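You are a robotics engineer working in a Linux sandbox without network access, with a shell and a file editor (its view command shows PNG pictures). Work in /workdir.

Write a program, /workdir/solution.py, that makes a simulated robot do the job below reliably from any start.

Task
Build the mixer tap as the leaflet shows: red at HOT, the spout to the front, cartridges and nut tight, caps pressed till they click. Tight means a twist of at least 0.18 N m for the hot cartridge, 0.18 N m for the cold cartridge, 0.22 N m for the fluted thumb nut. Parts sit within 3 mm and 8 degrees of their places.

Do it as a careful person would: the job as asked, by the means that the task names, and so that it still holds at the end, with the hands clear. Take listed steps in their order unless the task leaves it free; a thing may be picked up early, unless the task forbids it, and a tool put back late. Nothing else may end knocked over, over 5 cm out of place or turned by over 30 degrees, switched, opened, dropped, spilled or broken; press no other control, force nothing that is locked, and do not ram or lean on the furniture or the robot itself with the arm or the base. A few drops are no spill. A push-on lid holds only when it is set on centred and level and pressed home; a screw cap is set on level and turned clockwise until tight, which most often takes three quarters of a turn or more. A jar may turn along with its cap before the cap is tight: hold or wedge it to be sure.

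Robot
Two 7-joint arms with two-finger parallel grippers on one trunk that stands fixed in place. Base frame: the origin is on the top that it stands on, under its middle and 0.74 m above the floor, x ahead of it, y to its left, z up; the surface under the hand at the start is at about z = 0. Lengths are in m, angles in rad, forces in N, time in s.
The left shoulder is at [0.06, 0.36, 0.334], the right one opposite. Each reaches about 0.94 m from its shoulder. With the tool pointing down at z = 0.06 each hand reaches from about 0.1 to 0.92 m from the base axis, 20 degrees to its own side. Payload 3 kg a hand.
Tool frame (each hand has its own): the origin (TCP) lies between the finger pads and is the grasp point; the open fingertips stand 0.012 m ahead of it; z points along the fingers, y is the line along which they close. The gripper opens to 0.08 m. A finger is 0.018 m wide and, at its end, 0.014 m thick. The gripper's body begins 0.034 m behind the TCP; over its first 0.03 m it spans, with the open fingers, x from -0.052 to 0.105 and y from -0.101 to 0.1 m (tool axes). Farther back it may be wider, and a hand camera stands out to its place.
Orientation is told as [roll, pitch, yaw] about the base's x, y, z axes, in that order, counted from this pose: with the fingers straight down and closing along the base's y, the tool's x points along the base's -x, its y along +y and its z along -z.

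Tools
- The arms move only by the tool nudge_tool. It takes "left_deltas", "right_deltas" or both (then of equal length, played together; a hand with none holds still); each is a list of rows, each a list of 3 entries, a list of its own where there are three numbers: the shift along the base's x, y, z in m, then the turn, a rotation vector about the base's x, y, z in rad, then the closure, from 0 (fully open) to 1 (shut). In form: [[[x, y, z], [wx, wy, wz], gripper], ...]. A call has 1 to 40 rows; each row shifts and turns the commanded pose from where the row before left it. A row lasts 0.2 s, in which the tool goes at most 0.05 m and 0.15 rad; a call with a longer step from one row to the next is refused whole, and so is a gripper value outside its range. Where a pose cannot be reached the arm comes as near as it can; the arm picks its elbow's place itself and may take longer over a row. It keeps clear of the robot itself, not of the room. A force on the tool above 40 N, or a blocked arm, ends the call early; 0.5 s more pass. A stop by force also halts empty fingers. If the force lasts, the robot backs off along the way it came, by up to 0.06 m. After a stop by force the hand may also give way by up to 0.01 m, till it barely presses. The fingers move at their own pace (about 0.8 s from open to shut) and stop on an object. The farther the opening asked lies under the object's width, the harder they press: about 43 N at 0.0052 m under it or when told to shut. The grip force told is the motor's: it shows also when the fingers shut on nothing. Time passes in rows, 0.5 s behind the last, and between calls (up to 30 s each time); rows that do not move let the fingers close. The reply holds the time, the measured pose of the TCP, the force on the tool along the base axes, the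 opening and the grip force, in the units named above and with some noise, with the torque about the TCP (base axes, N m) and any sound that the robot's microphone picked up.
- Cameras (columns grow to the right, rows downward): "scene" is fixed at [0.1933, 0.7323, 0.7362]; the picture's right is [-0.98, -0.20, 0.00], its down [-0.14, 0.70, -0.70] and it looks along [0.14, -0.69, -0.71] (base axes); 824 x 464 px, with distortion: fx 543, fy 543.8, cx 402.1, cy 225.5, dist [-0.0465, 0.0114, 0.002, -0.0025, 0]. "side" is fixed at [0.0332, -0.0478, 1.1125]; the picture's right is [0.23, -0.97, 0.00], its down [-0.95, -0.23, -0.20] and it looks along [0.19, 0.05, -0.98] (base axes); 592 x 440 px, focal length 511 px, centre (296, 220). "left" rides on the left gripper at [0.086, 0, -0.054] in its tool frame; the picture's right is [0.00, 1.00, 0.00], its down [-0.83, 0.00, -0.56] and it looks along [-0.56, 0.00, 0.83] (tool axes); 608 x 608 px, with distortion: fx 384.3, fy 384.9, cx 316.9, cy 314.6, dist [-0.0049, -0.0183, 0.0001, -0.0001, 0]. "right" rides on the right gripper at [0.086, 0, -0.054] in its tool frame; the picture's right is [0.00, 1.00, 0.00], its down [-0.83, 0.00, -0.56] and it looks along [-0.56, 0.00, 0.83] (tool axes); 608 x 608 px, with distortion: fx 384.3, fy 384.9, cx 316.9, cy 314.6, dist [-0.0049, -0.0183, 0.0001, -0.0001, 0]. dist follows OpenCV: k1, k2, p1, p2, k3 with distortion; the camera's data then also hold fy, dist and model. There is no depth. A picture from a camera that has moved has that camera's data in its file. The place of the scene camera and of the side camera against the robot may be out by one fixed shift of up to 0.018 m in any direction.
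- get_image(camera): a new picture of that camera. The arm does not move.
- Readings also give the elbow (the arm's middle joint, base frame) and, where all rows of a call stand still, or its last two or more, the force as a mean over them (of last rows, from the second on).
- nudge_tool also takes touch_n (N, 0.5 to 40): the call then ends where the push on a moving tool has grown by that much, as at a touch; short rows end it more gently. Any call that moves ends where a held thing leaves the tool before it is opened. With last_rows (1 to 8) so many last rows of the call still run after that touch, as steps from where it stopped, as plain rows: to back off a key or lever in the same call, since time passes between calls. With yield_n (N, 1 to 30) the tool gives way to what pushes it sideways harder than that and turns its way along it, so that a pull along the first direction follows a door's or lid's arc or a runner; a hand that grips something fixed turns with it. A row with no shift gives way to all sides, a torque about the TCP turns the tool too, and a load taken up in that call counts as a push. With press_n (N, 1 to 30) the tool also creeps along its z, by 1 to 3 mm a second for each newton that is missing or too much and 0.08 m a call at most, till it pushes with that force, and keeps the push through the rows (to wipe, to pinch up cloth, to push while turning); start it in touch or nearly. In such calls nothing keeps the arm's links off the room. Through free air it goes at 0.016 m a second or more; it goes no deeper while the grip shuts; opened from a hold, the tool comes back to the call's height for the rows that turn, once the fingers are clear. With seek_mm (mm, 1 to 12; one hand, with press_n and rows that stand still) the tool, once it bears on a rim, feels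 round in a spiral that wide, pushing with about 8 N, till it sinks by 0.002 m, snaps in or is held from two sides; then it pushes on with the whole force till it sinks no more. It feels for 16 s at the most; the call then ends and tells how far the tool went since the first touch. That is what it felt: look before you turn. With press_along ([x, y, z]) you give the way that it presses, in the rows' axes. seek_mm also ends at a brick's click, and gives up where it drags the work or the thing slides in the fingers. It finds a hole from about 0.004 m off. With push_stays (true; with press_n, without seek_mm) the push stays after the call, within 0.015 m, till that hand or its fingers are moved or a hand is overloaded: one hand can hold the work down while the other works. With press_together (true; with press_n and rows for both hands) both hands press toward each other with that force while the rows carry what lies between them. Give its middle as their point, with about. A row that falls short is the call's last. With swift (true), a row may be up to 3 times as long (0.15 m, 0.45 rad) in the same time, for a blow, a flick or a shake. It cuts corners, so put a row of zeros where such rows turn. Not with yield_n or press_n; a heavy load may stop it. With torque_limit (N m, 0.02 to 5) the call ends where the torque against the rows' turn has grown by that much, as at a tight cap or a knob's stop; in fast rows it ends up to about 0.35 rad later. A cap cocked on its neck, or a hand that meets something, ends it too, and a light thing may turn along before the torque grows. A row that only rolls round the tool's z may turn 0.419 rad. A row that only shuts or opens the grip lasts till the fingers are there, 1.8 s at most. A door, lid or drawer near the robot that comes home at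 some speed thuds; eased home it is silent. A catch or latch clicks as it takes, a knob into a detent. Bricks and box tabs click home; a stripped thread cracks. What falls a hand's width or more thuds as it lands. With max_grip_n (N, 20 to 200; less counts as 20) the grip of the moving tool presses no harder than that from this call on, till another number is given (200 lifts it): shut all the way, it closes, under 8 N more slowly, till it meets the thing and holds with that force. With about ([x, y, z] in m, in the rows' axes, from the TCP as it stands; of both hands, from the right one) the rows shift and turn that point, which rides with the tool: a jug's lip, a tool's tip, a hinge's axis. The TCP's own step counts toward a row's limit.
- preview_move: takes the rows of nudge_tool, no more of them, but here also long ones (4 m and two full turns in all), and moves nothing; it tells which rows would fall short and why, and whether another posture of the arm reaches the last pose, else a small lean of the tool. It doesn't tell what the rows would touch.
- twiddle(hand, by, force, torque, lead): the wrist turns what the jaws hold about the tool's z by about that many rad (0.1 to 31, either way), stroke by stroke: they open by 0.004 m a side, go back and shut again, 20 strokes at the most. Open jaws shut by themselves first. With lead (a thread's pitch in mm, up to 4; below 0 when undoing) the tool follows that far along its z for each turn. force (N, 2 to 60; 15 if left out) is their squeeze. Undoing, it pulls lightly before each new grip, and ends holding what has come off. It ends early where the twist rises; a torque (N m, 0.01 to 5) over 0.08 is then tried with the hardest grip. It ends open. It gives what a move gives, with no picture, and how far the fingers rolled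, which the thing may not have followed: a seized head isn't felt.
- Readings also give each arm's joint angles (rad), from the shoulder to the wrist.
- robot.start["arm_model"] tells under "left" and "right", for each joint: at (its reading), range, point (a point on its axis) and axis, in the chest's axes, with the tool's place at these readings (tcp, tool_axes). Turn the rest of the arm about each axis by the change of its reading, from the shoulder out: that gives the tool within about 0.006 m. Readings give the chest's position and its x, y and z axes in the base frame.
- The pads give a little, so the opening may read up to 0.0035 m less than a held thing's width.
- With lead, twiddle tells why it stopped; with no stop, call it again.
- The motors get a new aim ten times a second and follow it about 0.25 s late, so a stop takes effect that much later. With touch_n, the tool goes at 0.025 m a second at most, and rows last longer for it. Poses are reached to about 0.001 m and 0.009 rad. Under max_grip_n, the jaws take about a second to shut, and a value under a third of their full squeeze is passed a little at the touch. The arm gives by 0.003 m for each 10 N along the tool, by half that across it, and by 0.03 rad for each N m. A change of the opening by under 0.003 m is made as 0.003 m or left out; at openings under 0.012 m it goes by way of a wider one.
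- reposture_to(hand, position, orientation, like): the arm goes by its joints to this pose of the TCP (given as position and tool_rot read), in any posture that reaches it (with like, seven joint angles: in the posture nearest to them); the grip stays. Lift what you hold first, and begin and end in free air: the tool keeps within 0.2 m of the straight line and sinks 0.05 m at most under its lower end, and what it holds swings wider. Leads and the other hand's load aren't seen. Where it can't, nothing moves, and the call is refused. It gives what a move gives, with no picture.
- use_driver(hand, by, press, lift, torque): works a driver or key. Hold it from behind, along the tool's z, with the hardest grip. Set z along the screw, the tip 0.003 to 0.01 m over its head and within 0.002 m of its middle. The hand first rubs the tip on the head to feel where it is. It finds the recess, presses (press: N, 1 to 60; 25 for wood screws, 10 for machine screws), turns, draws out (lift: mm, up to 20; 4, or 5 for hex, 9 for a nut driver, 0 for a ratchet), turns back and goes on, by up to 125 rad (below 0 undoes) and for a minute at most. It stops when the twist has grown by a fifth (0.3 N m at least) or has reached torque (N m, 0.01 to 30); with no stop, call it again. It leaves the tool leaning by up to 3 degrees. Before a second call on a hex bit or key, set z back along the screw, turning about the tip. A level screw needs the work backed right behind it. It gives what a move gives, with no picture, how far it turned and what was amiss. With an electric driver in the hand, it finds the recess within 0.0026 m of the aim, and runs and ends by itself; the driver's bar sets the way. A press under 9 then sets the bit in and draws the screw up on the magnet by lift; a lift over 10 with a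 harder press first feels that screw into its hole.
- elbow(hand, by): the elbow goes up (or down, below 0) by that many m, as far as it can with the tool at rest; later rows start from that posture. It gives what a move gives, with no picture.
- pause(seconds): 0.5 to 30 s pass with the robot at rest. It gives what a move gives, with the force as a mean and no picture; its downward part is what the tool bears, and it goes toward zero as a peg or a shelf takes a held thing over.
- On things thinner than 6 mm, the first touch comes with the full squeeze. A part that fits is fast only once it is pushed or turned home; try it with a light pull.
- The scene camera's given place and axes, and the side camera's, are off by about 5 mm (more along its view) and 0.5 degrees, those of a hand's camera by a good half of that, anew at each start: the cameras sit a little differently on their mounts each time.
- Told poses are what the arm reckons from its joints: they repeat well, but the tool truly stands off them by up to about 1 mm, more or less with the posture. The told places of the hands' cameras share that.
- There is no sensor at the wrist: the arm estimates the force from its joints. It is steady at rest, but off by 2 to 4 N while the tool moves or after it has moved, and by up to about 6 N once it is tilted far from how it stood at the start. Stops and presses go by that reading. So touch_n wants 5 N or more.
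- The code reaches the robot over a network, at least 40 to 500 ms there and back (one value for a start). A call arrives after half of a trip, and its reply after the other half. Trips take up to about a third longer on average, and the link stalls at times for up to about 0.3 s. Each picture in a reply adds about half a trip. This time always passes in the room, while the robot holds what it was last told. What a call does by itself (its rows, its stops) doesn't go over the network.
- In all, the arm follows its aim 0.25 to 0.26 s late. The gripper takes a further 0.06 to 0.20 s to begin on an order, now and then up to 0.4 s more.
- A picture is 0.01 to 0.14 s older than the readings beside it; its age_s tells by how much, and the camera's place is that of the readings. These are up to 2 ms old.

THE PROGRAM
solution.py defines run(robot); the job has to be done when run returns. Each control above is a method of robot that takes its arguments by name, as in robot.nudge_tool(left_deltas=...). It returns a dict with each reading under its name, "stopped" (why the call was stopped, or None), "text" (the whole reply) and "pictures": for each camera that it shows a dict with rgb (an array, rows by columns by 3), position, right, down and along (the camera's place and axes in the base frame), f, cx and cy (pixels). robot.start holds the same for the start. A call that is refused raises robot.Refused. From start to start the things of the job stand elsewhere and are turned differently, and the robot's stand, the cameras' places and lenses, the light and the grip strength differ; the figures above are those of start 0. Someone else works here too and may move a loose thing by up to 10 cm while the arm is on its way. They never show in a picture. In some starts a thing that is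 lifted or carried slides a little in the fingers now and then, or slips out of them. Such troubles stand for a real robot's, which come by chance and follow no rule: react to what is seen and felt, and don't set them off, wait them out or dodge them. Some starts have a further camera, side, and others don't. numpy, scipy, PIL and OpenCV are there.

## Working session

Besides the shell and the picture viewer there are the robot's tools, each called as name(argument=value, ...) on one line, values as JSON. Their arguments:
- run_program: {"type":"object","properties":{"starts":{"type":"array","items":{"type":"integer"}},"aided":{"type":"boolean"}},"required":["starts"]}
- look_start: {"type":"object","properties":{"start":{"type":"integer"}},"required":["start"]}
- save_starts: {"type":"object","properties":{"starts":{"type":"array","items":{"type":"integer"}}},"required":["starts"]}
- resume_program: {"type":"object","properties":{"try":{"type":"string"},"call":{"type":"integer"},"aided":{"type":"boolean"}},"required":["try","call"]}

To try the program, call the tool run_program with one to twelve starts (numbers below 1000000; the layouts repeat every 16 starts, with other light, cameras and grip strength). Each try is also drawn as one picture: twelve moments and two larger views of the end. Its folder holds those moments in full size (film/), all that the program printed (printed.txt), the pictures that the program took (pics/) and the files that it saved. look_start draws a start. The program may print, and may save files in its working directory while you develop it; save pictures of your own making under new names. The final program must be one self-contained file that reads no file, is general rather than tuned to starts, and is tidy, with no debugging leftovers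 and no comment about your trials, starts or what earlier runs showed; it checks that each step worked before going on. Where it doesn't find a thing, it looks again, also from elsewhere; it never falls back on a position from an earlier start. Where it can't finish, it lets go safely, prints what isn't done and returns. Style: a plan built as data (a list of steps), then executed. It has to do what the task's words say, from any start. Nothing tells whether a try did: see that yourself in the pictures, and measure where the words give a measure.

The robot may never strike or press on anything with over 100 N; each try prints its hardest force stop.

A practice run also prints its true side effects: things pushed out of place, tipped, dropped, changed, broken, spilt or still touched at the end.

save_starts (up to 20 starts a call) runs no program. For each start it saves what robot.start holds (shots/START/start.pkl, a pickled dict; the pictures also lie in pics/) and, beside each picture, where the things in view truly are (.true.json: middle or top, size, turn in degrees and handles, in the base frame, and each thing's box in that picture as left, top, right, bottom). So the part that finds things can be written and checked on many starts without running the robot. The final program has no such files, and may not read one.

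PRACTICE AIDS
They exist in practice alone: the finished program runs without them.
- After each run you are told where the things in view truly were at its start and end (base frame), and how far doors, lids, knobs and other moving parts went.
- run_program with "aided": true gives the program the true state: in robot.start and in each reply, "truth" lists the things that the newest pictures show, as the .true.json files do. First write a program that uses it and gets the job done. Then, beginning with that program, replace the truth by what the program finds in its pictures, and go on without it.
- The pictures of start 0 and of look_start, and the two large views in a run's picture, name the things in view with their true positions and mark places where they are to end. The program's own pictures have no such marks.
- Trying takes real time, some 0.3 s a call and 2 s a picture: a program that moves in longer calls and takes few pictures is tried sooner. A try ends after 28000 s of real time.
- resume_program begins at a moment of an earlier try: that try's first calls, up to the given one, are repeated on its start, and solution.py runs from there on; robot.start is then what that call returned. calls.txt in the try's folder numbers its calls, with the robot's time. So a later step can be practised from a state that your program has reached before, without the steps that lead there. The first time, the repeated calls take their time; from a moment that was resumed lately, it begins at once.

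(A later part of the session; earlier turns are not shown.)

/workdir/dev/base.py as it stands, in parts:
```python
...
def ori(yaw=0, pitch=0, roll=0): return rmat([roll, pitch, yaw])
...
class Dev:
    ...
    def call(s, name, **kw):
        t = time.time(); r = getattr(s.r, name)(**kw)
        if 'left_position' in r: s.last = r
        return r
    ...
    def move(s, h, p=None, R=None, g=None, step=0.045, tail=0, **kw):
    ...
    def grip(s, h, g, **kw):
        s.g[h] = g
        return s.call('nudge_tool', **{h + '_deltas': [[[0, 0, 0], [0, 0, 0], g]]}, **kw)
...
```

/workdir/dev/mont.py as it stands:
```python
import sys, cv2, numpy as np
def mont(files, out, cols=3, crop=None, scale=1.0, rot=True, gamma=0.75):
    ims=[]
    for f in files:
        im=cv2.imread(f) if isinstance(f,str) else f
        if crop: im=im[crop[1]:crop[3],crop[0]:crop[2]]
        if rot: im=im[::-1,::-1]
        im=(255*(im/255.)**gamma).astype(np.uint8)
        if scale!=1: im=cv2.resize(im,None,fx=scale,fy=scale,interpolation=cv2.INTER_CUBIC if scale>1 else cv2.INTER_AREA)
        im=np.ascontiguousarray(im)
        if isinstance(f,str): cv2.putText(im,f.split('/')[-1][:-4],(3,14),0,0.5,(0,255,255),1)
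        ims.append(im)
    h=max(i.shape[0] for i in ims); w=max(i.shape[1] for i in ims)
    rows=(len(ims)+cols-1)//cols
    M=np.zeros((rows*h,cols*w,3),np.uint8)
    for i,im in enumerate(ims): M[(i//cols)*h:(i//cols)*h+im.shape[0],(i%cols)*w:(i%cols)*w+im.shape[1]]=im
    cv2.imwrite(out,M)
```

```bash
cd /workdir; r=$(ls -d runs/*start0 | tail -1); grep -v "joints allow" $r/printed.txt | cut -c1-130 | head -40; python3 -c "
import sys; sys.path.insert(0,'dev')
from mont import mont
r='$r/'
mont([r+f'{n}.png' for n in 'grip0 grip1 grip2 grip3 grip4 shut'.split()],'tmp/a.png',3)
"
```

```text
A t 6.5 [0.3659, -0.0202, 0.2008] [-0.004, -0.002, -1.6] F [1.9, 1.7, -0.6] T [-0.4, 0.2, 0.05] w 0.0801 0.0 stop None
[0.51, 0.024, 0.382, 2.419, -0.007, 0.702, -0.703]
A t 9.1 [0.3657, -0.0198, 0.1997] [0.004, 0.005, -0.799] F [0.4, -0.3, -0.1] T [-0.23, 0.12, 0.02] w 0.0801 0.1 stop None
[0.518, 0.026, 0.374, 2.417, -0.021, 0.705, 0.108]
A t 11.8 [0.3664, -0.0195, 0.2004] [-0.002, -0.004, -0.002] F [1.9, -0.4, -1.5] T [-0.02, 0.2, -0.05] w 0.0801 0.0 stop None
[0.527, 0.023, 0.365, 2.423, -0.014, 0.695, 0.901]
A t 14.4 [0.3657, -0.0207, 0.2002] [0.002, 0.0, 0.805] F [0.9, 0.8, -0.1] T [-0.18, 0.1, 0.16] w 0.0801 0.1 stop None
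[0.536, 0.024, 0.358, 2.419, -0.012, 0.7, 1.707]
A t 19.7 [0.3652, -0.0197, 0.1997] [-0.002, 0.002, 1.597] F [1.7, 0.9, -0.3] T [-0.27, 0.28, -0.01] w 0.0801 0.1 stop None
[2.414, 0.607, -1.536, 2.37, 0.798, 0.922, 1.929]
A t 21.4 [0.3651, -0.0205, 0.2001] [-0.002, 0.0, 1.934] F [1.3, 0.9, -0.7] T [-0.24, 0.24, 0.06] w 0.0801 0.1 stop None
[2.4, 1.023, -1.611, 2.325, 1.129, 1.23, 2.073]
B t 22.6 [0.3655, -0.02, 0.1998] [-0.002, 0.0, 1.932] F [1.2, 0.6, -0.6] T [-0.22, 0.28, 0.01] w 0.0801 0.0 stop None
[2.398, 1.021, -1.609, 2.325, 1.127, 1.229, 2.072]
B t 24.6 [0.3665, -0.0199, 0.1353] [0.0, 0.002, 1.597] F [0.4, 0.3, 0.5] T [-0.15, 0.16, 0.07] w 0.0801 0.1 stop None
[2.314, 1.005, -1.428, 2.337, 1.227, 1.094, 1.7]
B t 27.2 [0.3659, -0.02, 0.1351] [0.005, -0.002, 0.801] F [0.1, -0.3, 0.0] T [-0.12, 0.22, -0.05] w 0.0801 0.0 stop None
[2.295, 0.897, -1.389, 2.342, 1.141, 1.007, 0.944]
B t 29.8 [0.3655, -0.0205, 0.1352] [0.0, 0.001, 0.002] F [0.9, -0.2, -0.1] T [-0.07, 0.1, -0.02] w 0.0801 0.1 stop None
[2.271, 0.782, -1.347, 2.356, 1.054, 0.915, 0.188]
B t 32.5 [0.3657, -0.0195, 0.1349] [-0.004, -0.003, -0.801] F [0.7, 0.2, -0.5] T [-0.03, 0.13, 0.15] w 0.0801 0.0 stop None
[2.22, 0.639, -1.283, 2.377, 0.927, 0.799, -0.546]
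B t 35.1 [0.3659, -0.0202, 0.1351] [0.002, 0.0, -1.599] F [1.2, -0.2, -0.2] T [-0.19, 0.18, 0.11] w 0.0801 0.0 stop None
[2.145, 0.511, -1.201, 2.391, 0.777, 0.709, -1.246]
C t 37.1 [0.3659, 0.0705, 0.1201] [0.002, 0.0, -1.597] F [0.4, -0.6, 0.3] T [-0.03, -0.08, 0.06] w 0.0801 0.1 stop None
[2.215, 0.4, -1.335, 2.611, 0.773, 0.571, -1.388]
C t 39.7 [0.3659, 0.0693, 0.1204] [0.002, 0.0, -0.803] F [0.0, 0.1, -0.3] T [-0.17, 0.1, 0.01] w 0.0801 0.0 stop None
[2.276, 0.564, -1.384, 2.583, 0.965, 0.691, -0.716]
C t 42.4 [0.3657, 0.0698, 0.1196] [-0.005, -0.003, -0.002] F [0.2, 0.9, 0.4] T [-0.18, 0.14, 0.19] w 0.0801 0.0 stop None
[2.313, 0.71, -1.415, 2.569, 1.11, 0.803, -0.002]
C t 45.0 [0.3664, 0.0699, 0.1202] [0.002, 0.005, 0.805] F [-0.3, -0.4, 0.2] T [-0.04, 0.03, 0.08] w 0.0801 0.0 stop None
[2.327, 0.826, -1.44, 2.553, 1.187, 0.911, 0.759]
C t 47.6 [0.3663, 0.0702, 0.1203] [-0.002, 0.0, 1.595] F [0.5, 0.9, 0.0] T [-0.23, 0.1, 0.17] w 0.0801 0.0 stop None
[2.346, 0.939, -1.461, 2.548, 1.262, 1.0, 1.52]
C t 49.6 [0.3653, 0.0701, 0.1195] [0.0, 0.0, 2.177] F [0.1, 0.8, -1.5] T [-0.23, -0.02, 0.12] w 0.0801 0.1 stop None
[2.361, 1.063, -1.48, 2.543, 1.335, 1.108, 2.073]
A t 61.3 [0.3757, -0.0703, 0.2158] [-0.003, -0.002, -2.129] F [-1.5, 0.1, -1.6] T [0.08, -0.15, 0.05] w 0.0801 0.1 stop None
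[-0.716, -1.11, 1.384, 2.498, 1.143, 1.314, 2.07]
A t 63.5 [0.3655, -0.0192, 0.2006] [0.002, 0.0, -1.597] F [-0.9, -1.3, -1.0] T [0.25, -0.26, 0.17] w 0.0801 0.0 stop None
[-0.705, -1.037, 1.478, 2.421, 1.138, 1.234, 1.662]
```

View /workdir/tmp/a.png

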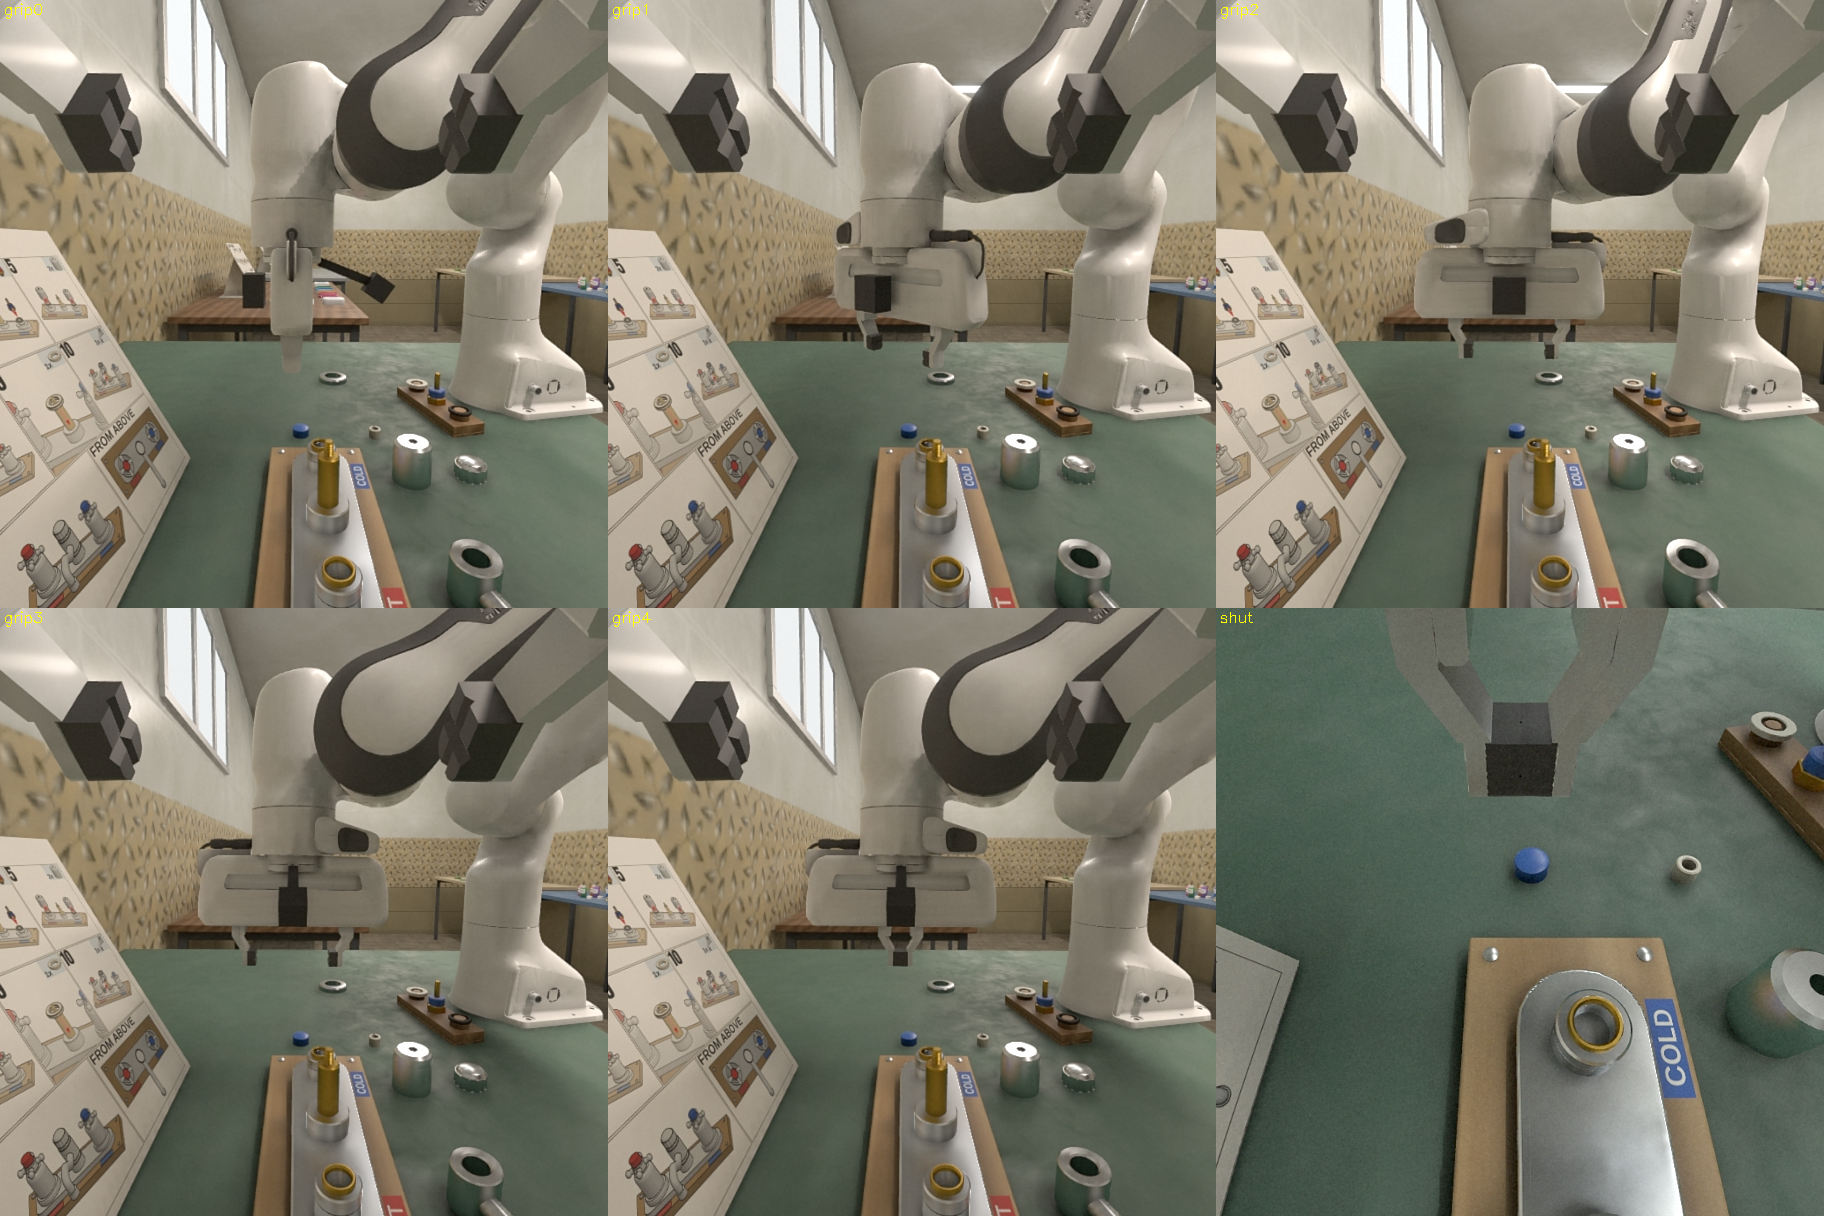

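```bash
cd /workdir; cat > dev/vis.py <<'EOF'
import numpy as np, cv2, pickle
from scipy.spatial.transform import Rotation as Rot
from scipy.optimize import least_squares
from scipy.ndimage import map_coordinates
R0 = np.diag([-1.0, 1.0, -1.0])
def rmat(rpy): return Rot.from_euler('xyz', rpy).as_matrix() @ R0
class V:
    def __init__(s, p, corr=None):
        if isinstance(p,str): s.name=p.split('/')[-1][:-4]; p=pickle.load(open(p,'rb'))
        s.p=p; s.rgb=p['rgb']; s.f=np.array([p['f'],p.get('fy',p['f'])]); s.c=np.array([p['cx'],p['cy']]); s.k=np.array(p.get('dist',np.zeros(5)))
        M=np.array([p['right'],p['down'],p['along']]).T; u,_,vt=np.linalg.svd(M); s.R0=u@vt; s.p0=np.array(p['position'])
        s.set(np.zeros(6) if corr is None else corr)
        s.img=cv2.GaussianBlur(np.sqrt(s.rgb.astype(np.float32)/255),(0,0),0.6)
    def set(s,c): s.R=s.R0@Rot.from_rotvec(c[3:]).as_matrix(); s.o=s.p0+s.R0@c[:3]
    def proj(s,P):
        q=(np.asarray(P)-s.o)@s.R; x=q[...,0]/q[...,2]; y=q[...,1]/q[...,2]; r=x*x+y*y; k=s.k
        g=1+r*(k[0]+r*(k[1]+r*k[4]))
        return np.stack([x*g+2*k[2]*x*y+k[3]*(r+2*x*x), y*g+k[2]*(r+2*y*y)+2*k[3]*x*y],-1)*s.f+s.c
    def ray(s,uv):
        K=np.array([[s.f[0],0,s.c[0]],[0,s.f[1],s.c[1]],[0,0,1]])
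        n=cv2.undistortPoints(np.array(uv,float).reshape(-1,1,2),K,s.k).reshape(-1,2)
        return np.c_[n,np.ones(len(n))]@s.R.T
    def hit(s,uv,z):
        d=s.ray(uv); return s.o+d*((z-s.o[2])/d[:,2:])
    def samp(s,uv,img=None):
        img=s.img if img is None else img
        sh=uv.shape[:-1]; u=uv.reshape(-1,2)
        return np.stack([map_coordinates(img[...,c],[u[:,1],u[:,0]],order=1,mode='nearest') for c in range(img.shape[2])],-1).reshape(*sh,-1)
    def rect(s,c,z,half,res):
        hx,hy=(half,half) if np.isscalar(half) else half
        a=np.arange(-hx,hx,res); b=np.arange(-hy,hy,res)
        P=np.stack([c[0]-a[:,None]+0*b, c[1]-b[None]+0*a[:,None], z+0*a[:,None]+0*b],-1)
        uv=s.proj(P).astype(np.float32)
        return cv2.remap(s.rgb,uv[...,0],uv[...,1],cv2.INTER_CUBIC)
    def sect(s,c,rmax,z0,z1,res):
        "picture on the vertical plane through c, square to the view"
        d=np.array(c[:2])-s.o[:2]; d/=np.linalg.norm(d); e=np.array([d[1],-d[0]])
        r=np.arange(-rmax,rmax,res); z=np.arange(z1,z0,-res)
        P=np.stack([c[0]+e[0]*r[None]+0*z[:,None],c[1]+e[1]*r[None]+0*z[:,None],z[:,None]+0*r],-1)
        uv=s.proj(P).astype(np.float32); return cv2.remap(s.rgb,uv[...,0],uv[...,1],cv2.INTER_CUBIC)
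def circ(c,r,z,a): return np.stack([c[0]+r*np.cos(a),c[1]+r*np.sin(a),z+0*a],-1)
EOF
python3 -c "
import sys,glob; sys.path.insert(0,'dev')
from vis import *
from mont import mont
A=[];
for f in sorted(glob.glob('runs/00[34]_start0/*.pkl')):
    v=V(f); st=v.p['state']
    h='left' if np.linalg.norm(v.p0-st['left_position'])<0.11 else 'right'
    Rt=rmat(st[h+'_tool_rot']); A.append(np.r_[Rt.T@(v.p0-st[h+'_position']),(Rt.T@v.R0).T.ravel()])
A=np.array(A); np.set_printoptions(precision=5,suppress=True); print(A.mean(0),A.std(0))
ims=[]
for n in ['leftA0','leftA2','leftA4','rightA1','rightA3','rightA5']:
    v=V(f'runs/004_start0/{n}.pkl'); im=v.rect([0.366,-0.02],0.045,(0.06,0.14),0.0004)[:,:,::-1].copy()
    for y in (-.09,0,.09): cv2.drawMarker(im,(int((0.14+y)/.0004),150),(0,255,255),0,10)
    ims.append(im)
mont(ims,'tmp/a.png',2,rot=False)
"
```

```text
[ 0.08625 -0.00016 -0.05421 -0.00107  1.      -0.00018 -0.82658 -0.00099
 -0.56281 -0.56281 -0.00045  0.82658] [0.00027 0.00059 0.00048 0.00078 0.      0.00103 0.00054 0.00077 0.0008
 0.0008  0.00103 0.00054]
```

View /workdir/tmp/a.png

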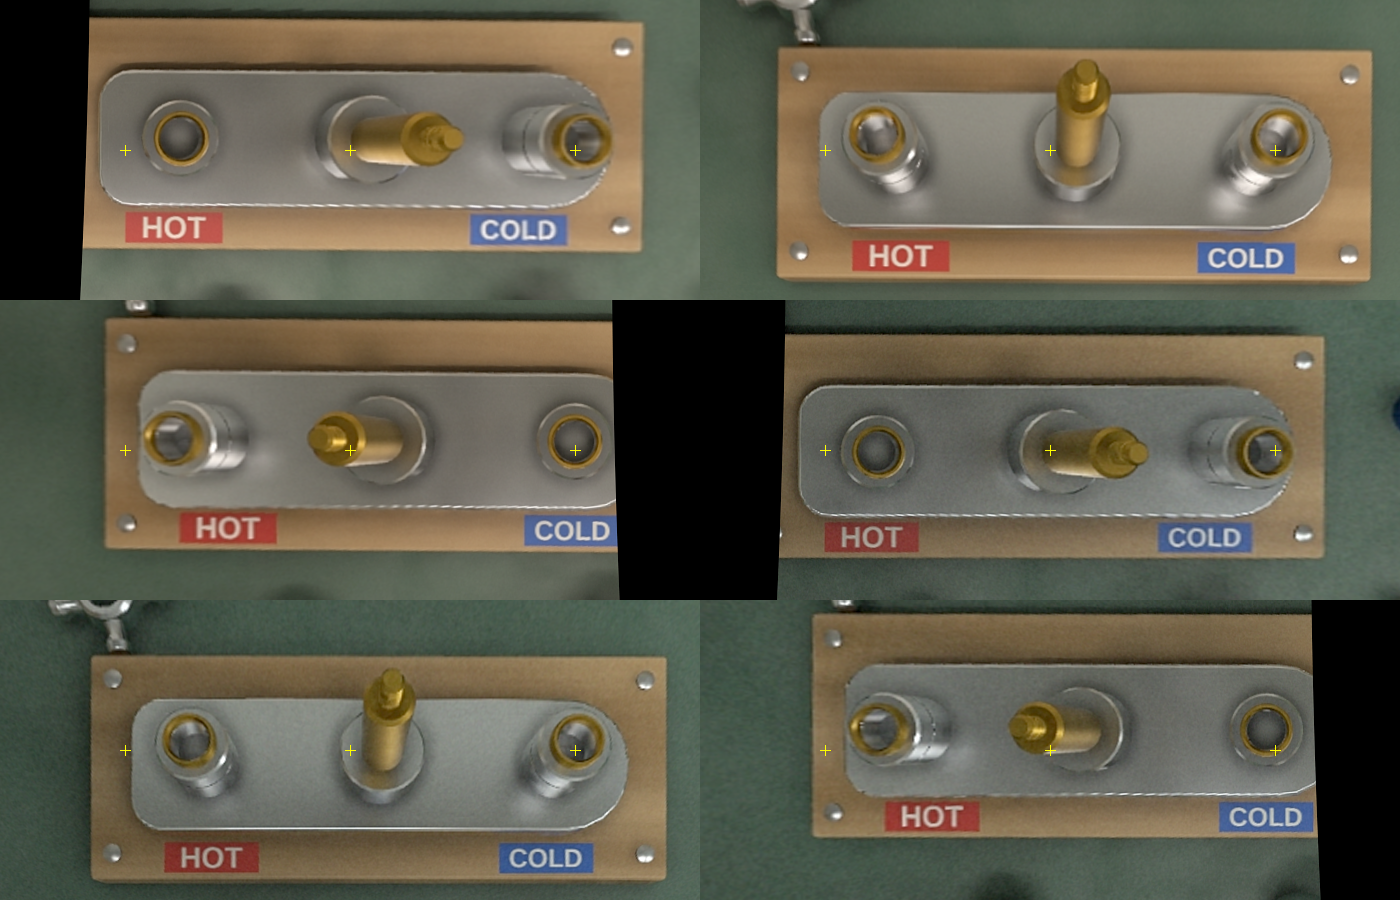

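```bash
cd /workdir; cat > dev/ba.py <<'EOF'
import sys,glob; sys.path.insert(0,'dev')
from vis import *
from mont import mont
np.set_printoptions(precision=3,suppress=True,linewidth=160)
fs=sorted(glob.glob('runs/004_start0/left*.pkl'))+[f'runs/003_start0/{n}{i}.pkl' for n in ('hot','mid') for i in range(3)]+['runs/002_start0/top0.pkl']
VL=[V(f) for f in fs]; VR=[V(f) for f in sorted(glob.glob('runs/004_start0/right*.pkl'))]
def rectpts(c,hx,hy,z,n=14):
    t=np.linspace(-.8,.8,n); P=[];N=[]
    for s in (-1,1):
        P+= [np.c_[c[0]+s*hx+0*t,c[1]+t*hy,z+0*t], np.c_[c[0]+t[::2]*hx,c[1]+s*hy+0*t[::2],z+0*t[::2]]]
        N+= [np.tile([s,0,0],(n,1)),np.tile([0,s,0],(len(t[::2]),1))]
    return np.vstack(P),np.vstack(N).astype(float)
def model(g):
    # g: lx, ly, lhx, lhy, lz
    out=[]
    for s in (1,-1):
        out.append((*rectpts([g[0],s*g[1]],g[2],g[3],g[4]),s))
    return out
def world(P,b,rot=False):
    c,s=np.cos(b[2]),np.sin(b[2]); R=np.array([[c,-s,0],[s,c,0],[0,0,1]]); return P@R.T+(0 if rot else np.array([b[0],b[1],0]))
def chan(v,s):
    im=v.img
    return ((im[...,0]-im[...,1]) if s>0 else (im[...,2]-im[...,0]))[...,None]
def search(v,P,N,img,w,sign=-1):
    uv=v.proj(P); T=np.cross(N,[0,0,1]); t=v.proj(P+T*1e-4)-uv; n=np.c_[t[:,1],-t[:,0]]; n/=np.linalg.norm(n,axis=1)[:,None]
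    n*=np.sign(np.sum(n*(v.proj(P+N*1e-4)-uv),1))[:,None]
    d=np.arange(-w-1,w+1.01,.25); S=v.samp(uv[:,None]+n[:,None]*d[None,:,None],img)[...,0]
    G=sign*(S[:,8:]-S[:,:-8]); k=G.argmax(1); pk=G.max(1)
    Wt=np.clip(G-0.6*pk[:,None],0,None)*(abs(np.arange(G.shape[1])-k[:,None])<8); off=(Wt*d[4:-4]).sum(1)/(Wt.sum(1)+1e-9)
    ok=(pk>0.04)&(uv>8).all(1)&(uv<600).all(1)&(abs(off)<w-.3)
    return uv+n*off[:,None],n,ok
def solve(Vs,x,free,ws):
    for w in ws:
        obs=[]
        for v in Vs:
            v.set(x[:6])
            for i,(P,N,s) in enumerate(model(x[9:])):
                q,n,ok=search(v,world(P,x[6:9]),world(N,x[6:9],1),chan(v,s),w)
                if ok.mean()>.6: obs.append((v,i,q,n,ok))
        def res(y,sp=False):
            z=x.copy(); z[free]=y; M=model(z[9:]); R=[]
            for v,i,q,n,ok in obs:
                v.set(z[:6]); R.append(np.sum((v.proj(world(M[i][0],z[6:9]))-q)*n,1)[ok])
            return R if sp else np.concatenate(R)
        o=least_squares(res,x[free],loss='soft_l1',f_scale=max(.3,w/8),x_scale=1e-3); x[free]=o.x
        print(w,len(obs),np.median(abs(o.fun)),x*1000)
    return x,obs,res(x[free],1)
if __name__=='__main__':
  for Vs in (VL,VR):
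    x=np.r_[np.zeros(6),0.368,-0.03,0,-0.039,0.078,0.007,0.022,0.012]
    x,obs,R=solve(Vs,x,[0,1,2,6,7,8,10,13],[14,12,8])
    x,obs,R=solve(Vs,x,[0,1,2,3,4,5,6,7,8,10,11,12,13],[6,4,3,2,2])
    print([(o[0].name,round(float(np.median(abs(r))),2)) for o,r in zip(obs,R)])
    np.save('tmp/x_%s.npy'%('left' if Vs is VL else 'right'),x)
EOF
python3 dev/ba.py
```

```text
14 43 0.4415453081472819 [ -0.071  -1.13    3.101   0.      0.      0.    368.784 -30.689  -4.91  -39.     78.137   7.     22.     14.14 ]
12 43 0.4012290779696544 [ -0.044  -1.146   3.201   0.      0.      0.    368.825 -30.686  -5.636 -39.     78.091   7.     22.     14.194]
8 43 0.3987821445225698 [ -0.064  -1.165   3.28    0.      0.      0.    368.852 -30.693  -5.811 -39.     78.075   7.     22.     14.167]
6 43 0.20218469467046501 [ -1.297  -1.779   3.547  -2.582   6.407  -3.007 369.054 -30.612  -1.349 -39.     77.926   6.942  21.912  14.114]
4 43 0.20196410648349433 [ -1.274  -1.764   3.547  -2.5     6.301  -3.094 369.054 -30.613  -1.343 -39.     77.928   6.945  21.913  14.108]
3 43 0.19897639784335328 [ -1.257  -1.754   3.549  -2.439   6.218  -3.145 369.052 -30.614  -1.331 -39.     77.93    6.945  21.914  14.103]
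2 43 0.1952086027515458 [ -1.244  -1.747   3.551  -2.392   6.158  -3.184 369.051 -30.614  -1.318 -39.     77.931   6.945  21.914  14.098]
2 43 0.19526813635104928 [ -1.244  -1.747   3.551  -2.392   6.157  -3.183 369.051 -30.614  -1.318 -39.     77.931   6.945  21.915  14.098]
[('leftA0', 0.49), ('leftA0', 0.22), ('leftA1', 0.08), ('leftA1', 0.09), ('leftA2', 0.1), ('leftA2', 0.36), ('leftA3', 0.14), ('leftA3', 0.25), ('leftA4', 0.19), ('leftA4', 0.22), ('leftA5', 0.84), ('leftA5', 1.14), ('leftB0', 0.32), ('leftB0', 0.11), ('leftB1', 0.13), ('leftB1', 0.04), ('leftB2', 0.39), ('leftB2', 0.63), ('leftB3', 0.22), ('leftB3', 0.24), ('leftB4', 0.17), ('leftB4', 0.19), ('leftB5', 0.27), ('leftB5', 0.12), ('leftC0', 0.14), ('leftC0', 0.13), ('leftC1', 0.12), ('leftC1', 0.04), ('leftC2', 0.19), ('leftC3', 0.26), ('leftC4', 0.09), ('leftC5', 0.41), ('hot0', 0.15), ('hot1', 0.23), ('hot2', 0.74), ('mid0', 0.1), ('mid0', 0.24), ('mid1', 0.17), ('mid1', 0.15), ('mid2', 0.45), ('mid2', 0.24), ('top0', 0.33), ('top0', 0.15)]
14 32 0.25721047906406663 [  4.468  -6.887   8.994   0.      0.      0.    368.685 -28.87   -0.744 -39.     78.091   7.     22.     -1.217]
12 33 0.2378006425361949 [  4.562  -3.508   3.991   0.      0.      0.    368.68  -28.841  -0.923 -39.     78.075   7.     22.      4.795]
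8 33 0.22986458675351512 [  4.556  -3.179   3.543   0.      0.      0.    368.71  -28.841  -1.108 -39.     78.059   7.     22.      5.407]
6 33 0.1524874905715991 [  4.658  -7.739   9.489  -2.455   0.043  -2.746 368.813 -28.843   0.955 -39.     78.023   6.95   21.945  -1.616]
4 33 0.14887350118213966 [  4.626  -7.824   9.612  -2.477   0.197  -2.783 368.822 -28.841   1.068 -39.     78.023   6.955  21.945  -1.773]
3 33 0.14644800483172601 [  4.613  -7.747   9.504  -2.469   0.259  -2.806 368.826 -28.84    1.138 -39.     78.022   6.956  21.945  -1.647]
2 33 0.14690270030231073 [  4.606  -7.693   9.43   -2.455   0.294  -2.83  368.827 -28.839   1.186 -39.     78.022   6.957  21.945  -1.56 ]
2 33 0.14654778425364168 [  4.606  -7.689   9.424  -2.454   0.294  -2.829 368.827 -28.839   1.185 -39.     78.022   6.957  21.945  -1.553]
[('rightA0', 0.19), ('rightA0', 0.13), ('rightA1', 0.12), ('rightA1', 0.16), ('rightA2', 0.13), ('rightA2', 0.08), ('rightA3', 0.13), ('rightA3', 0.08), ('rightA4', 0.12), ('rightA4', 0.07), ('rightA5', 0.14), ('rightA5', 0.11), ('rightB0', 0.23), ('rightB0', 0.17), ('rightB1', 0.26), ('rightB1', 0.45), ('rightB2', 0.12), ('rightB2', 0.06), ('rightB3', 0.11), ('rightB3', 0.13), ('rightB4', 0.18), ('rightB4', 0.2), ('rightB5', 0.31), ('rightB5', 0.1), ('rightC0', 0.18), ('rightC0', 0.12), ('rightC1', 0.11), ('rightC1', 0.13), ('rightC2', 0.26), ('rightC2', 0.19), ('rightC3', 0.51), ('rightC4', 0.17), ('rightC5', 0.12)]
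```

```bash
cd /workdir; cat > dev/hough.py <<'EOF'
import sys,glob; sys.path.insert(0,'dev')
from vis import *
from mont import mont
from scipy.ndimage import maximum_filter
from scipy.optimize import minimize
def grads(v):
    if not hasattr(v,'gx'):
        v.gx=cv2.Sobel(v.img,cv2.CV_32F,1,0,ksize=3)/8; v.gy=cv2.Sobel(v.img,cv2.CV_32F,0,1,ksize=3)/8
def score(v,c,r,z,n=60):
    grads(v); a=np.linspace(0,2*np.pi,n,endpoint=False)
    r=np.asarray(r)[...,None]; z=np.asarray(z)[...,None]
    P=np.stack(np.broadcast_arrays(c[0]+r*np.cos(a),c[1]+r*np.sin(a),z+0*a),-1); uv=v.proj(P)
    t=np.roll(uv,-1,-2)-np.roll(uv,1,-2); t/=np.linalg.norm(t,axis=-1,keepdims=True)+1e-9
    g=v.samp(uv,v.gx)*t[...,1:]-v.samp(uv,v.gy)*t[...,:1]
    return np.sqrt(np.linalg.norm(g,axis=-1)).mean(-1)
def hough(Vs,c,rr,zz,name,top=10,seed=None):
    c=np.array(c,float)
    if seed is not None:
        best=None
        for dx in (-.001,0,.001):
          for dy in (-.001,0,.001):
            o=minimize(lambda x:-sum(score(v,c+x[:2]*1e-3,seed[0]+x[2]*1e-3,seed[1]+x[3]*1e-3) for v in Vs),[dx*1e3,dy*1e3,0,0],method='Nelder-Mead',options=dict(initial_simplex=np.r_[[np.zeros(4)],np.eye(4)*.7]+[dx*1e3,dy*1e3,0,0],xatol=.02,fatol=1e-4))
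            if best is None or o.fun<best.fun: best=o
        c=c+best.x[:2]*1e-3
    r=np.arange(*rr,.0002); z=np.arange(*zz,.0002)
    S=sum(np.array([score(v,c,r,zi+0*r) for zi in z]) for v in Vs)/len(Vs)
    pk=np.argwhere(S==maximum_filter(S,5)); pk=sorted(pk,key=lambda k:-S[k[0],k[1]])[:top]
    print(name,(c*1000).round(1),' '.join(f'(r{r[k[1]]*1e3:.1f} z{z[k[0]]*1e3:.1f} {S[k[0],k[1]]:.2f})' for k in pk))
    return c
if __name__=='__main__':
    xl=np.load('tmp/x_left.npy')[:6]
    L=lambda *ns:[V(f'runs/003_start0/{n}.pkl',xl) for n in ns]
    hough(L('hot0','hot1','hot2'),[.369,.0474],(.006,.018),(.018,.055),'seat',seed=(.0105,.048))
    hough(L('mid0','mid1','mid2'),[.369,-.0306],(.002,.019),(.018,.1),'post',seed=(.017,.036),top=14)
    hough(L('bell0','bell1','bell2'),[.419,.202],(.003,.023),(.03,.048),'bell',seed=(.0047,.043))
    hough(L('flange0','flange1','flange2'),[.416,.374],(.013,.028),(0,.013),'flange',seed=(.016,.010))
    hough(L('cap0','cap1'),[.46,.308],(.005,.013),(0,.015),'cap',seed=(.011,.011))
    hough(L('handle0','handle1'),[.456,.099],(.005,.016),(0,.017),'handle',seed=(.008,.014))
    hough(L('rack1','rack2'),[.264,.299],(.002,.016),(.01,.07),'cart',seed=(.011,.04))
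    hough(L('rack0','rack1','rack2'),[.289,.251],(.005,.019),(.015,.035),'slip',seed=(.017,.029))
    hough(L('rack1','rack2'),[.239,.346],(.005,.019),(.015,.035),'seal',seed=(.015,.027))
    hough(L('spout0','spout1','spout2'),[.268,.018],(.005,.021),(.02,.04),'spout',seed=(.017,.032))
    xr=np.array([4.6,-2.5,2.5,-2.45,.3,-2.8])*1e-3
    x=np.load('tmp/x_right.npy'); d=0.0141-x[13]; xr=x[:6]+np.r_[0,0.5628*d,-0.8266*d,0,0,0]; print(xr)
    L=lambda *ns:[V(f'runs/003_start0/{n}.pkl',xr) for n in ns]
    hough(L('bush0','bush1'),[.291,-.217],(.002,.01),(0,.016),'bush',seed=(.0075,.0125))
    hough(L('nut0','nut1'),[.211,-.129],(.008,.018),(0,.025),'nut',seed=(.015,.014))
EOF
python3 dev/hough.py
```

```text
seat [369.9  47.4] (r9.0 z50.4 0.34) (r8.2 z48.8 0.33) (r10.8 z47.2 0.28) (r10.0 z49.8 0.28) (r8.2 z47.0 0.28) (r15.0 z45.4 0.27) (r10.8 z48.8 0.27) (r10.2 z44.2 0.27) (r10.0 z50.8 0.27) (r8.8 z45.2 0.26)
post [369.3 -30.8] (r8.6 z80.0 0.26) (r3.4 z92.0 0.25) (r3.8 z85.2 0.23) (r3.8 z82.8 0.23) (r3.6 z84.6 0.23) (r3.4 z93.6 0.23) (r7.2 z81.8 0.22) (r3.8 z86.0 0.22) (r3.0 z81.4 0.22) (r2.0 z80.2 0.22) (r7.8 z82.4 0.22) (r2.0 z79.4 0.22) (r4.0 z83.6 0.22) (r3.8 z89.0 0.21)
bell [418.7 201.1] (r4.8 z43.0 0.56) (r19.2 z40.0 0.31) (r5.2 z31.8 0.29) (r4.8 z39.0 0.27) (r4.6 z46.6 0.27) (r16.0 z43.0 0.27) (r5.0 z36.6 0.26) (r18.6 z44.4 0.20) (r19.8 z36.0 0.19) (r18.2 z46.4 0.19)
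flange [416.3 373.5] (r15.6 z9.6 0.42) (r24.6 z9.2 0.33) (r25.2 z6.2 0.25) (r26.0 z7.2 0.23) (r16.8 z0.0 0.21) (r26.2 z0.6 0.19) (r16.4 z2.6 0.19) (r26.0 z1.8 0.19) (r16.2 z4.8 0.19) (r15.6 z0.6 0.16)
cap [460.7 307.6] (r11.0 z9.8 0.27) (r11.2 z0.0 0.17) (r11.4 z4.4 0.11) (r5.4 z0.2 0.11) (r6.0 z12.8 0.10) (r5.0 z13.4 0.10) (r6.0 z6.2 0.10) (r7.8 z4.2 0.09) (r5.0 z5.6 0.09) (r6.6 z2.4 0.09)
handle [455.8  98. ] (r8.0 z12.6 0.45) (r13.6 z12.0 0.34) (r8.4 z0.8 0.31) (r8.4 z3.8 0.30) (r8.2 z8.2 0.30) (r12.0 z14.0 0.26) (r14.2 z4.8 0.25) (r13.8 z9.0 0.25) (r14.0 z8.0 0.25) (r13.2 z15.8 0.24)
cart [264.2 298.2] (r4.0 z61.2 0.26) (r4.6 z41.0 0.23) (r4.2 z57.8 0.23) (r3.4 z36.6 0.21) (r12.0 z36.2 0.21) (r12.2 z34.2 0.21) (r3.8 z65.2 0.21) (r5.0 z32.8 0.20) (r4.8 z34.0 0.20) (r12.8 z27.4 0.19)
slip [289.3 250.6] (r9.4 z28.4 0.47) (r17.0 z28.8 0.40) (r7.0 z27.0 0.37) (r8.2 z24.4 0.34) (r14.8 z15.2 0.21) (r14.0 z16.8 0.21) (r11.6 z15.0 0.18) (r16.0 z20.6 0.18) (r14.4 z35.0 0.17) (r13.8 z28.4 0.04)
seal [239.1 346. ] (r8.4 z26.2 0.32) (r7.6 z28.2 0.31) (r15.4 z26.6 0.27) (r9.2 z29.8 0.25) (r11.6 z27.6 0.24) (r8.4 z31.6 0.24) (r9.8 z32.0 0.24) (r9.6 z22.4 0.23) (r9.2 z33.6 0.23) (r14.2 z21.0 0.23)
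spout [268.7  18.4] (r9.4 z30.4 0.46) (r10.6 z31.6 0.33) (r18.0 z30.6 0.33) (r5.0 z23.6 0.19) (r7.2 z36.6 0.18) (r9.2 z35.6 0.16) (r11.6 z37.6 0.16) (r9.4 z39.8 0.16) (r5.2 z34.8 0.16) (r15.4 z34.6 0.16)
[ 0.0046061   0.00112041 -0.00351428 -0.0024543   0.00029405 -0.00282929]
bush [ 291.1 -215.9] (r4.4 z11.2 0.46) (r7.6 z11.2 0.41) (r4.2 z15.6 0.35) (r4.6 z5.8 0.35) (r4.4 z8.2 0.34) (r8.0 z6.0 0.33) (r8.2 z1.6 0.32) (r4.6 z0.2 0.32) (r8.2 z3.8 0.31) (r7.4 z15.8 0.31)
nut [ 206.4 -129.9] (r17.2 z9.0 0.29) (r14.0 z13.8 0.29) (r13.6 z11.6 0.24) (r15.2 z12.0 0.23) (r15.8 z8.4 0.22) (r12.8 z12.6 0.22) (r16.2 z5.6 0.20) (r14.8 z2.4 0.20) (r15.6 z17.4 0.20) (r14.8 z6.2 0.19)
```

```bash
cd /workdir; cat > dev/e4.py <<'EOF'
def run(robot):
    d = Dev(robot); h='left'
    def sh(tag):
        r=d.last; print(f"{tag:14s} t{r['time_s']:.1f}", (np.array(r[h+'_position'])*1000).round(1).tolist(), r[h+'_tool_rot'], 'F',r[h+'_force'],'T',r[h+'_ft_torque'],r[h+'_width'],r[h+'_grip_force'],r['stopped'] or '', [l for l in r['text'].split('\n') if not l.startswith(('left','right_','chest','time_s'))] or '')
    def nud(v,w=(0,0,0),n=1,tail=0,**kw):
        d.call('nudge_tool',left_deltas=[[list(v),list(w),d.g[h]]]*n+[[[0,0,0],[0,0,0],d.g[h]]]*tail,**kw); sh(str([round(x*1000*n,1) for x in v]))
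    d.move(h,[0.52,0.42,0.05],ori(0)); sh('go')
    for i in range(3): d.call('pause',seconds=0.5); sh('pause')
    for i in range(3): nud((0,0,0))
    for i in range(4): nud((0.0003,0,0))
    for i in range(4): nud((-0.0003,0,0))
    for i in range(3): nud((0,0.001,0))
    for i in range(3): nud((0,-0.001,0))
    for i in range(2): nud((0,0,0.01)); nud((0,0,-0.01))
    for i in range(2): nud((0.02,0,0),n=2); nud((-0.02,0,0),n=2)
    for i in range(2): nud((0,0,0),(0,0.003,0))
    for i in range(2): nud((0,0,0),(0,-0.003,0))
    for i in range(3):
        d.move(h,[0.52,0.42,0.05],ori(0)); sh('fix')
    d.grip(h,1); sh('shut')
    nud((0,0,-0.003),n=20,touch_n=5); d.call('pause',seconds=0.5); sh('pause'); nud((0,0,0),n=3)
    nud((0,0,0.005)); nud((0,0,0),n=3)
    nud((0,0,-0.0005),n=20,touch_n=5); nud((0,0,0),n=3)
    nud((0,0,0.005)); nud((0,0,0),n=3)
    for i in range(8): nud((0,0,-0.001),tail=2)
    nud((0,0,0.01))
    nud((0,0,0),n=15,press_n=8); nud((0,0,0),n=3)
    nud((0,0,0),n=15,press_n=20); nud((0,0,0),n=3)
    nud((0,0,0.01))
    r=robot.preview_move(left_deltas=[[[-0.4,0,0],[0,0,0],0],[[0,-0.3,0],[0,0,1.],0]]); print(r)
    r=robot.preview_move(left_deltas=[[[-0.1,0,0],[0,0,0],0]]); print(r)
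EOF
cat dev/base.py dev/e4.py > solution.py
```

```text
(no output)
```

run_program(starts=[0], aided=true)

```text
start 0: the program ran to its end; ended at 75 s after 62 calls; force stops 0; side effects: none; picture: runs/005_start0/film.png
truly, at the start (base frame, m): wide flange middle [0.416, 0.374, 0.005], turned -162.0 degrees; seal ring middle [0.239, 0.346, 0.027], turned -62.0 degrees; bell shroud middle [0.419, 0.202, 0.022], turned -146.0 degrees; spindle bush middle [0.091, 0.0, 0.006], turned 59.0 degrees; cross handle middle [0.122, 0.138, 0.007], turned 32.0 degrees; slip ring middle [0.289, 0.251, 0.027], turned -62.0 degrees; wide flange middle [0.325, -0.433, 0.005], turned 21.0 degrees; seal ring middle [0.17, -0.241, 0.027], turned -76.0 degrees; bell shroud middle [0.27, -0.125, 0.022], turned -177.0 degrees; spindle bush middle [0.291, -0.217, 0.006], turned -59.0 degrees; cross handle middle [0.456, 0.099, 0.007], turned -169.0 degrees; slip ring middle [0.196, -0.346, 0.027], turned -76.0 degrees; swivel spout middle [0.258, 0.068, 0.023], turned -168.0 degrees; hot cartridge middle [0.264, 0.299, 0.034], turned -62.0 degrees; index cap middle [0.46, 0.308, 0.006], turned -88.0 degrees; cold cartridge middle [0.183, -0.293, 0.034], turned -76.0 degrees
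truly, at the end (base frame, m): wide flange middle [0.416, 0.374, 0.005], turned -162.0 degrees; seal ring middle [0.239, 0.346, 0.027], turned -62.0 degrees; bell shroud middle [0.419, 0.202, 0.022], turned -146.0 degrees; spindle bush middle [0.091, 0.0, 0.006], turned 59.0 degrees; cross handle middle [0.122, 0.138, 0.007], turned 32.0 degrees; slip ring middle [0.289, 0.251, 0.027], turned -62.0 degrees; wide flange middle [0.325, -0.433, 0.005], turned 21.0 degrees; seal ring middle [0.17, -0.241, 0.027], turned -76.0 degrees; bell shroud middle [0.27, -0.125, 0.022], turned -177.0 degrees; spindle bush middle [0.291, -0.217, 0.006], turned -59.0 degrees; cross handle middle [0.456, 0.099, 0.007], turned -169.0 degrees; slip ring middle [0.196, -0.346, 0.027], turned -76.0 degrees; swivel spout middle [0.258, 0.068, 0.023], turned -168.0 degrees; hot cartridge middle [0.264, 0.299, 0.034], turned -62.0 degrees; index cap middle [0.46, 0.308, 0.006], turned -88.0 degrees; cold cartridge middle [0.183, -0.293, 0.034], turned -76.0 degrees
, 0.034], 'size': [0.029, 0.025, 0.056], 'yaw': -76.0, 'tilt': 0, 'foot_top_z': [0.006, 0.063]}], 'pictures': {}}
{'stopped': None, 'text': 'every row is in reach', 'every row is in reach': '', 'truth': [{'name': 'wide flange', 'centre': [0.416, 0.374, 0.005], 'size': [0.052, 0.052, 0.01], 'yaw': -162.0, 'tilt': 0, 'foot_top_z': [0.0, 0.01]}, {'name': 'seal ring', 'centre': [0.239, 0.346, 0.027], 'size': [0.03, 0.03, 0.005], 'yaw': -62.0, 'tilt': 0, 'foot_top_z': [0.024, 0.029]}, {'name': 'bell shroud', 'centre': [0.419, 0.202, 0.022], 'size': [0.041, 0.041, 0.043], 'yaw': -146.0, 'tilt': 0, 'foot_top_z': [0.0, 0.043]}, {'name': 'spindle bush', 'centre': [0.091, 0.0, 0.006], 'size': [0.015, 0.015, 0.012], 'yaw': 59.0, 'tilt': 0, 'foot_top_z':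 [0.0, 0.013]}, {'name': 'cross handle', 'centre': [0.122, 0.138, 0.007], 'size': [0.057, 0.057, 0.014], 'yaw': 32.0, 'tilt': 0, 'foot_top_z': [0.0, 0.014]}, {'name': 'slip ring', 'centre': [0.289, 0.251, 0.027], 'size': [0.034, 0.034, 0.005], 'yaw': -62.0, 'tilt': 0, 'foot_top_z': [0.024, 0.029]}, {'name': 'wide flange', 'centre': [0.325, -0.433, 0.005], 'size': [0.052, 0.052, 0.01], 'yaw': 21.0, 'tilt': 0, 'foot_top_z': [0.0, 0.01]}, {'name': 'seal ring', 'centre': [0.17, -0.241, 0.027], 'size': [0.03, 0.03, 0.005], 'yaw': -76.0, 'tilt': 0, 'foot_top_z': [0.024, 0.029]}, {'name': 'bell shroud', 'centre': [0.27, -0.125, 0.022], 'size': [0.041, 0.041, 0.043], 'yaw': -177.0, 'tilt': 0, 'foot_top_z': [0.0, 0.043]}, {'name': 'spindle bush', 'centre': [0.291, -0.217, 0.006], 'size': [0.015, 0.015, 0.012], 'yaw': -59.0, 'tilt': 0, 'foot_top_z': [0.0, 0.013]}, {'name': 'cross handle', 'centre': [0.456, 0.099, 0.007], 'size': [0.057, 0.057, 0.014], 'yaw': -169.0, 'tilt': 0, 'foot_top_z': [0.0, 0.014]}, {'name': 'slip ring', 'centre': [0.196, -0.346, 0.027], 'size': [0.034, 0.034, 0.005], 'yaw': -76.0, 'tilt': 0, 'foot_top_z': [0.024, 0.029]}, {'name': 'swivel spout', 'centre': [0.258, 0.068, 0.023], 'size': [0.036, 0.136, 0.046], 'yaw': -168.0, 'tilt': 0, 'foot_top_z': [0.0, 0.046]}, {'name': 'hot cartridge', 'centre': [0.264, 0.299, 0.034], 'size': [0.029, 0.025, 0.056], 'yaw': -62.0, 'tilt': 0, 'foot_top_z': [0.006, 0.063]}, {'name': 'index cap', 'centre': [0.46, 0.308, 0.006], 'size': [0.022, 0.022, 0.012], 'yaw': -88.0, 'tilt': 0, 'foot_top_z': [0.0, 0.012]}, {'name': 'cold cartridge', 'centre': [0.183, -0.293, 0.034], 'size': [0.029, 0.025, 0.056], 'yaw': -76.0, 'tilt': 0, 'foot_top_z': [0.006, 0.063]}], 'pictures': {}}
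```

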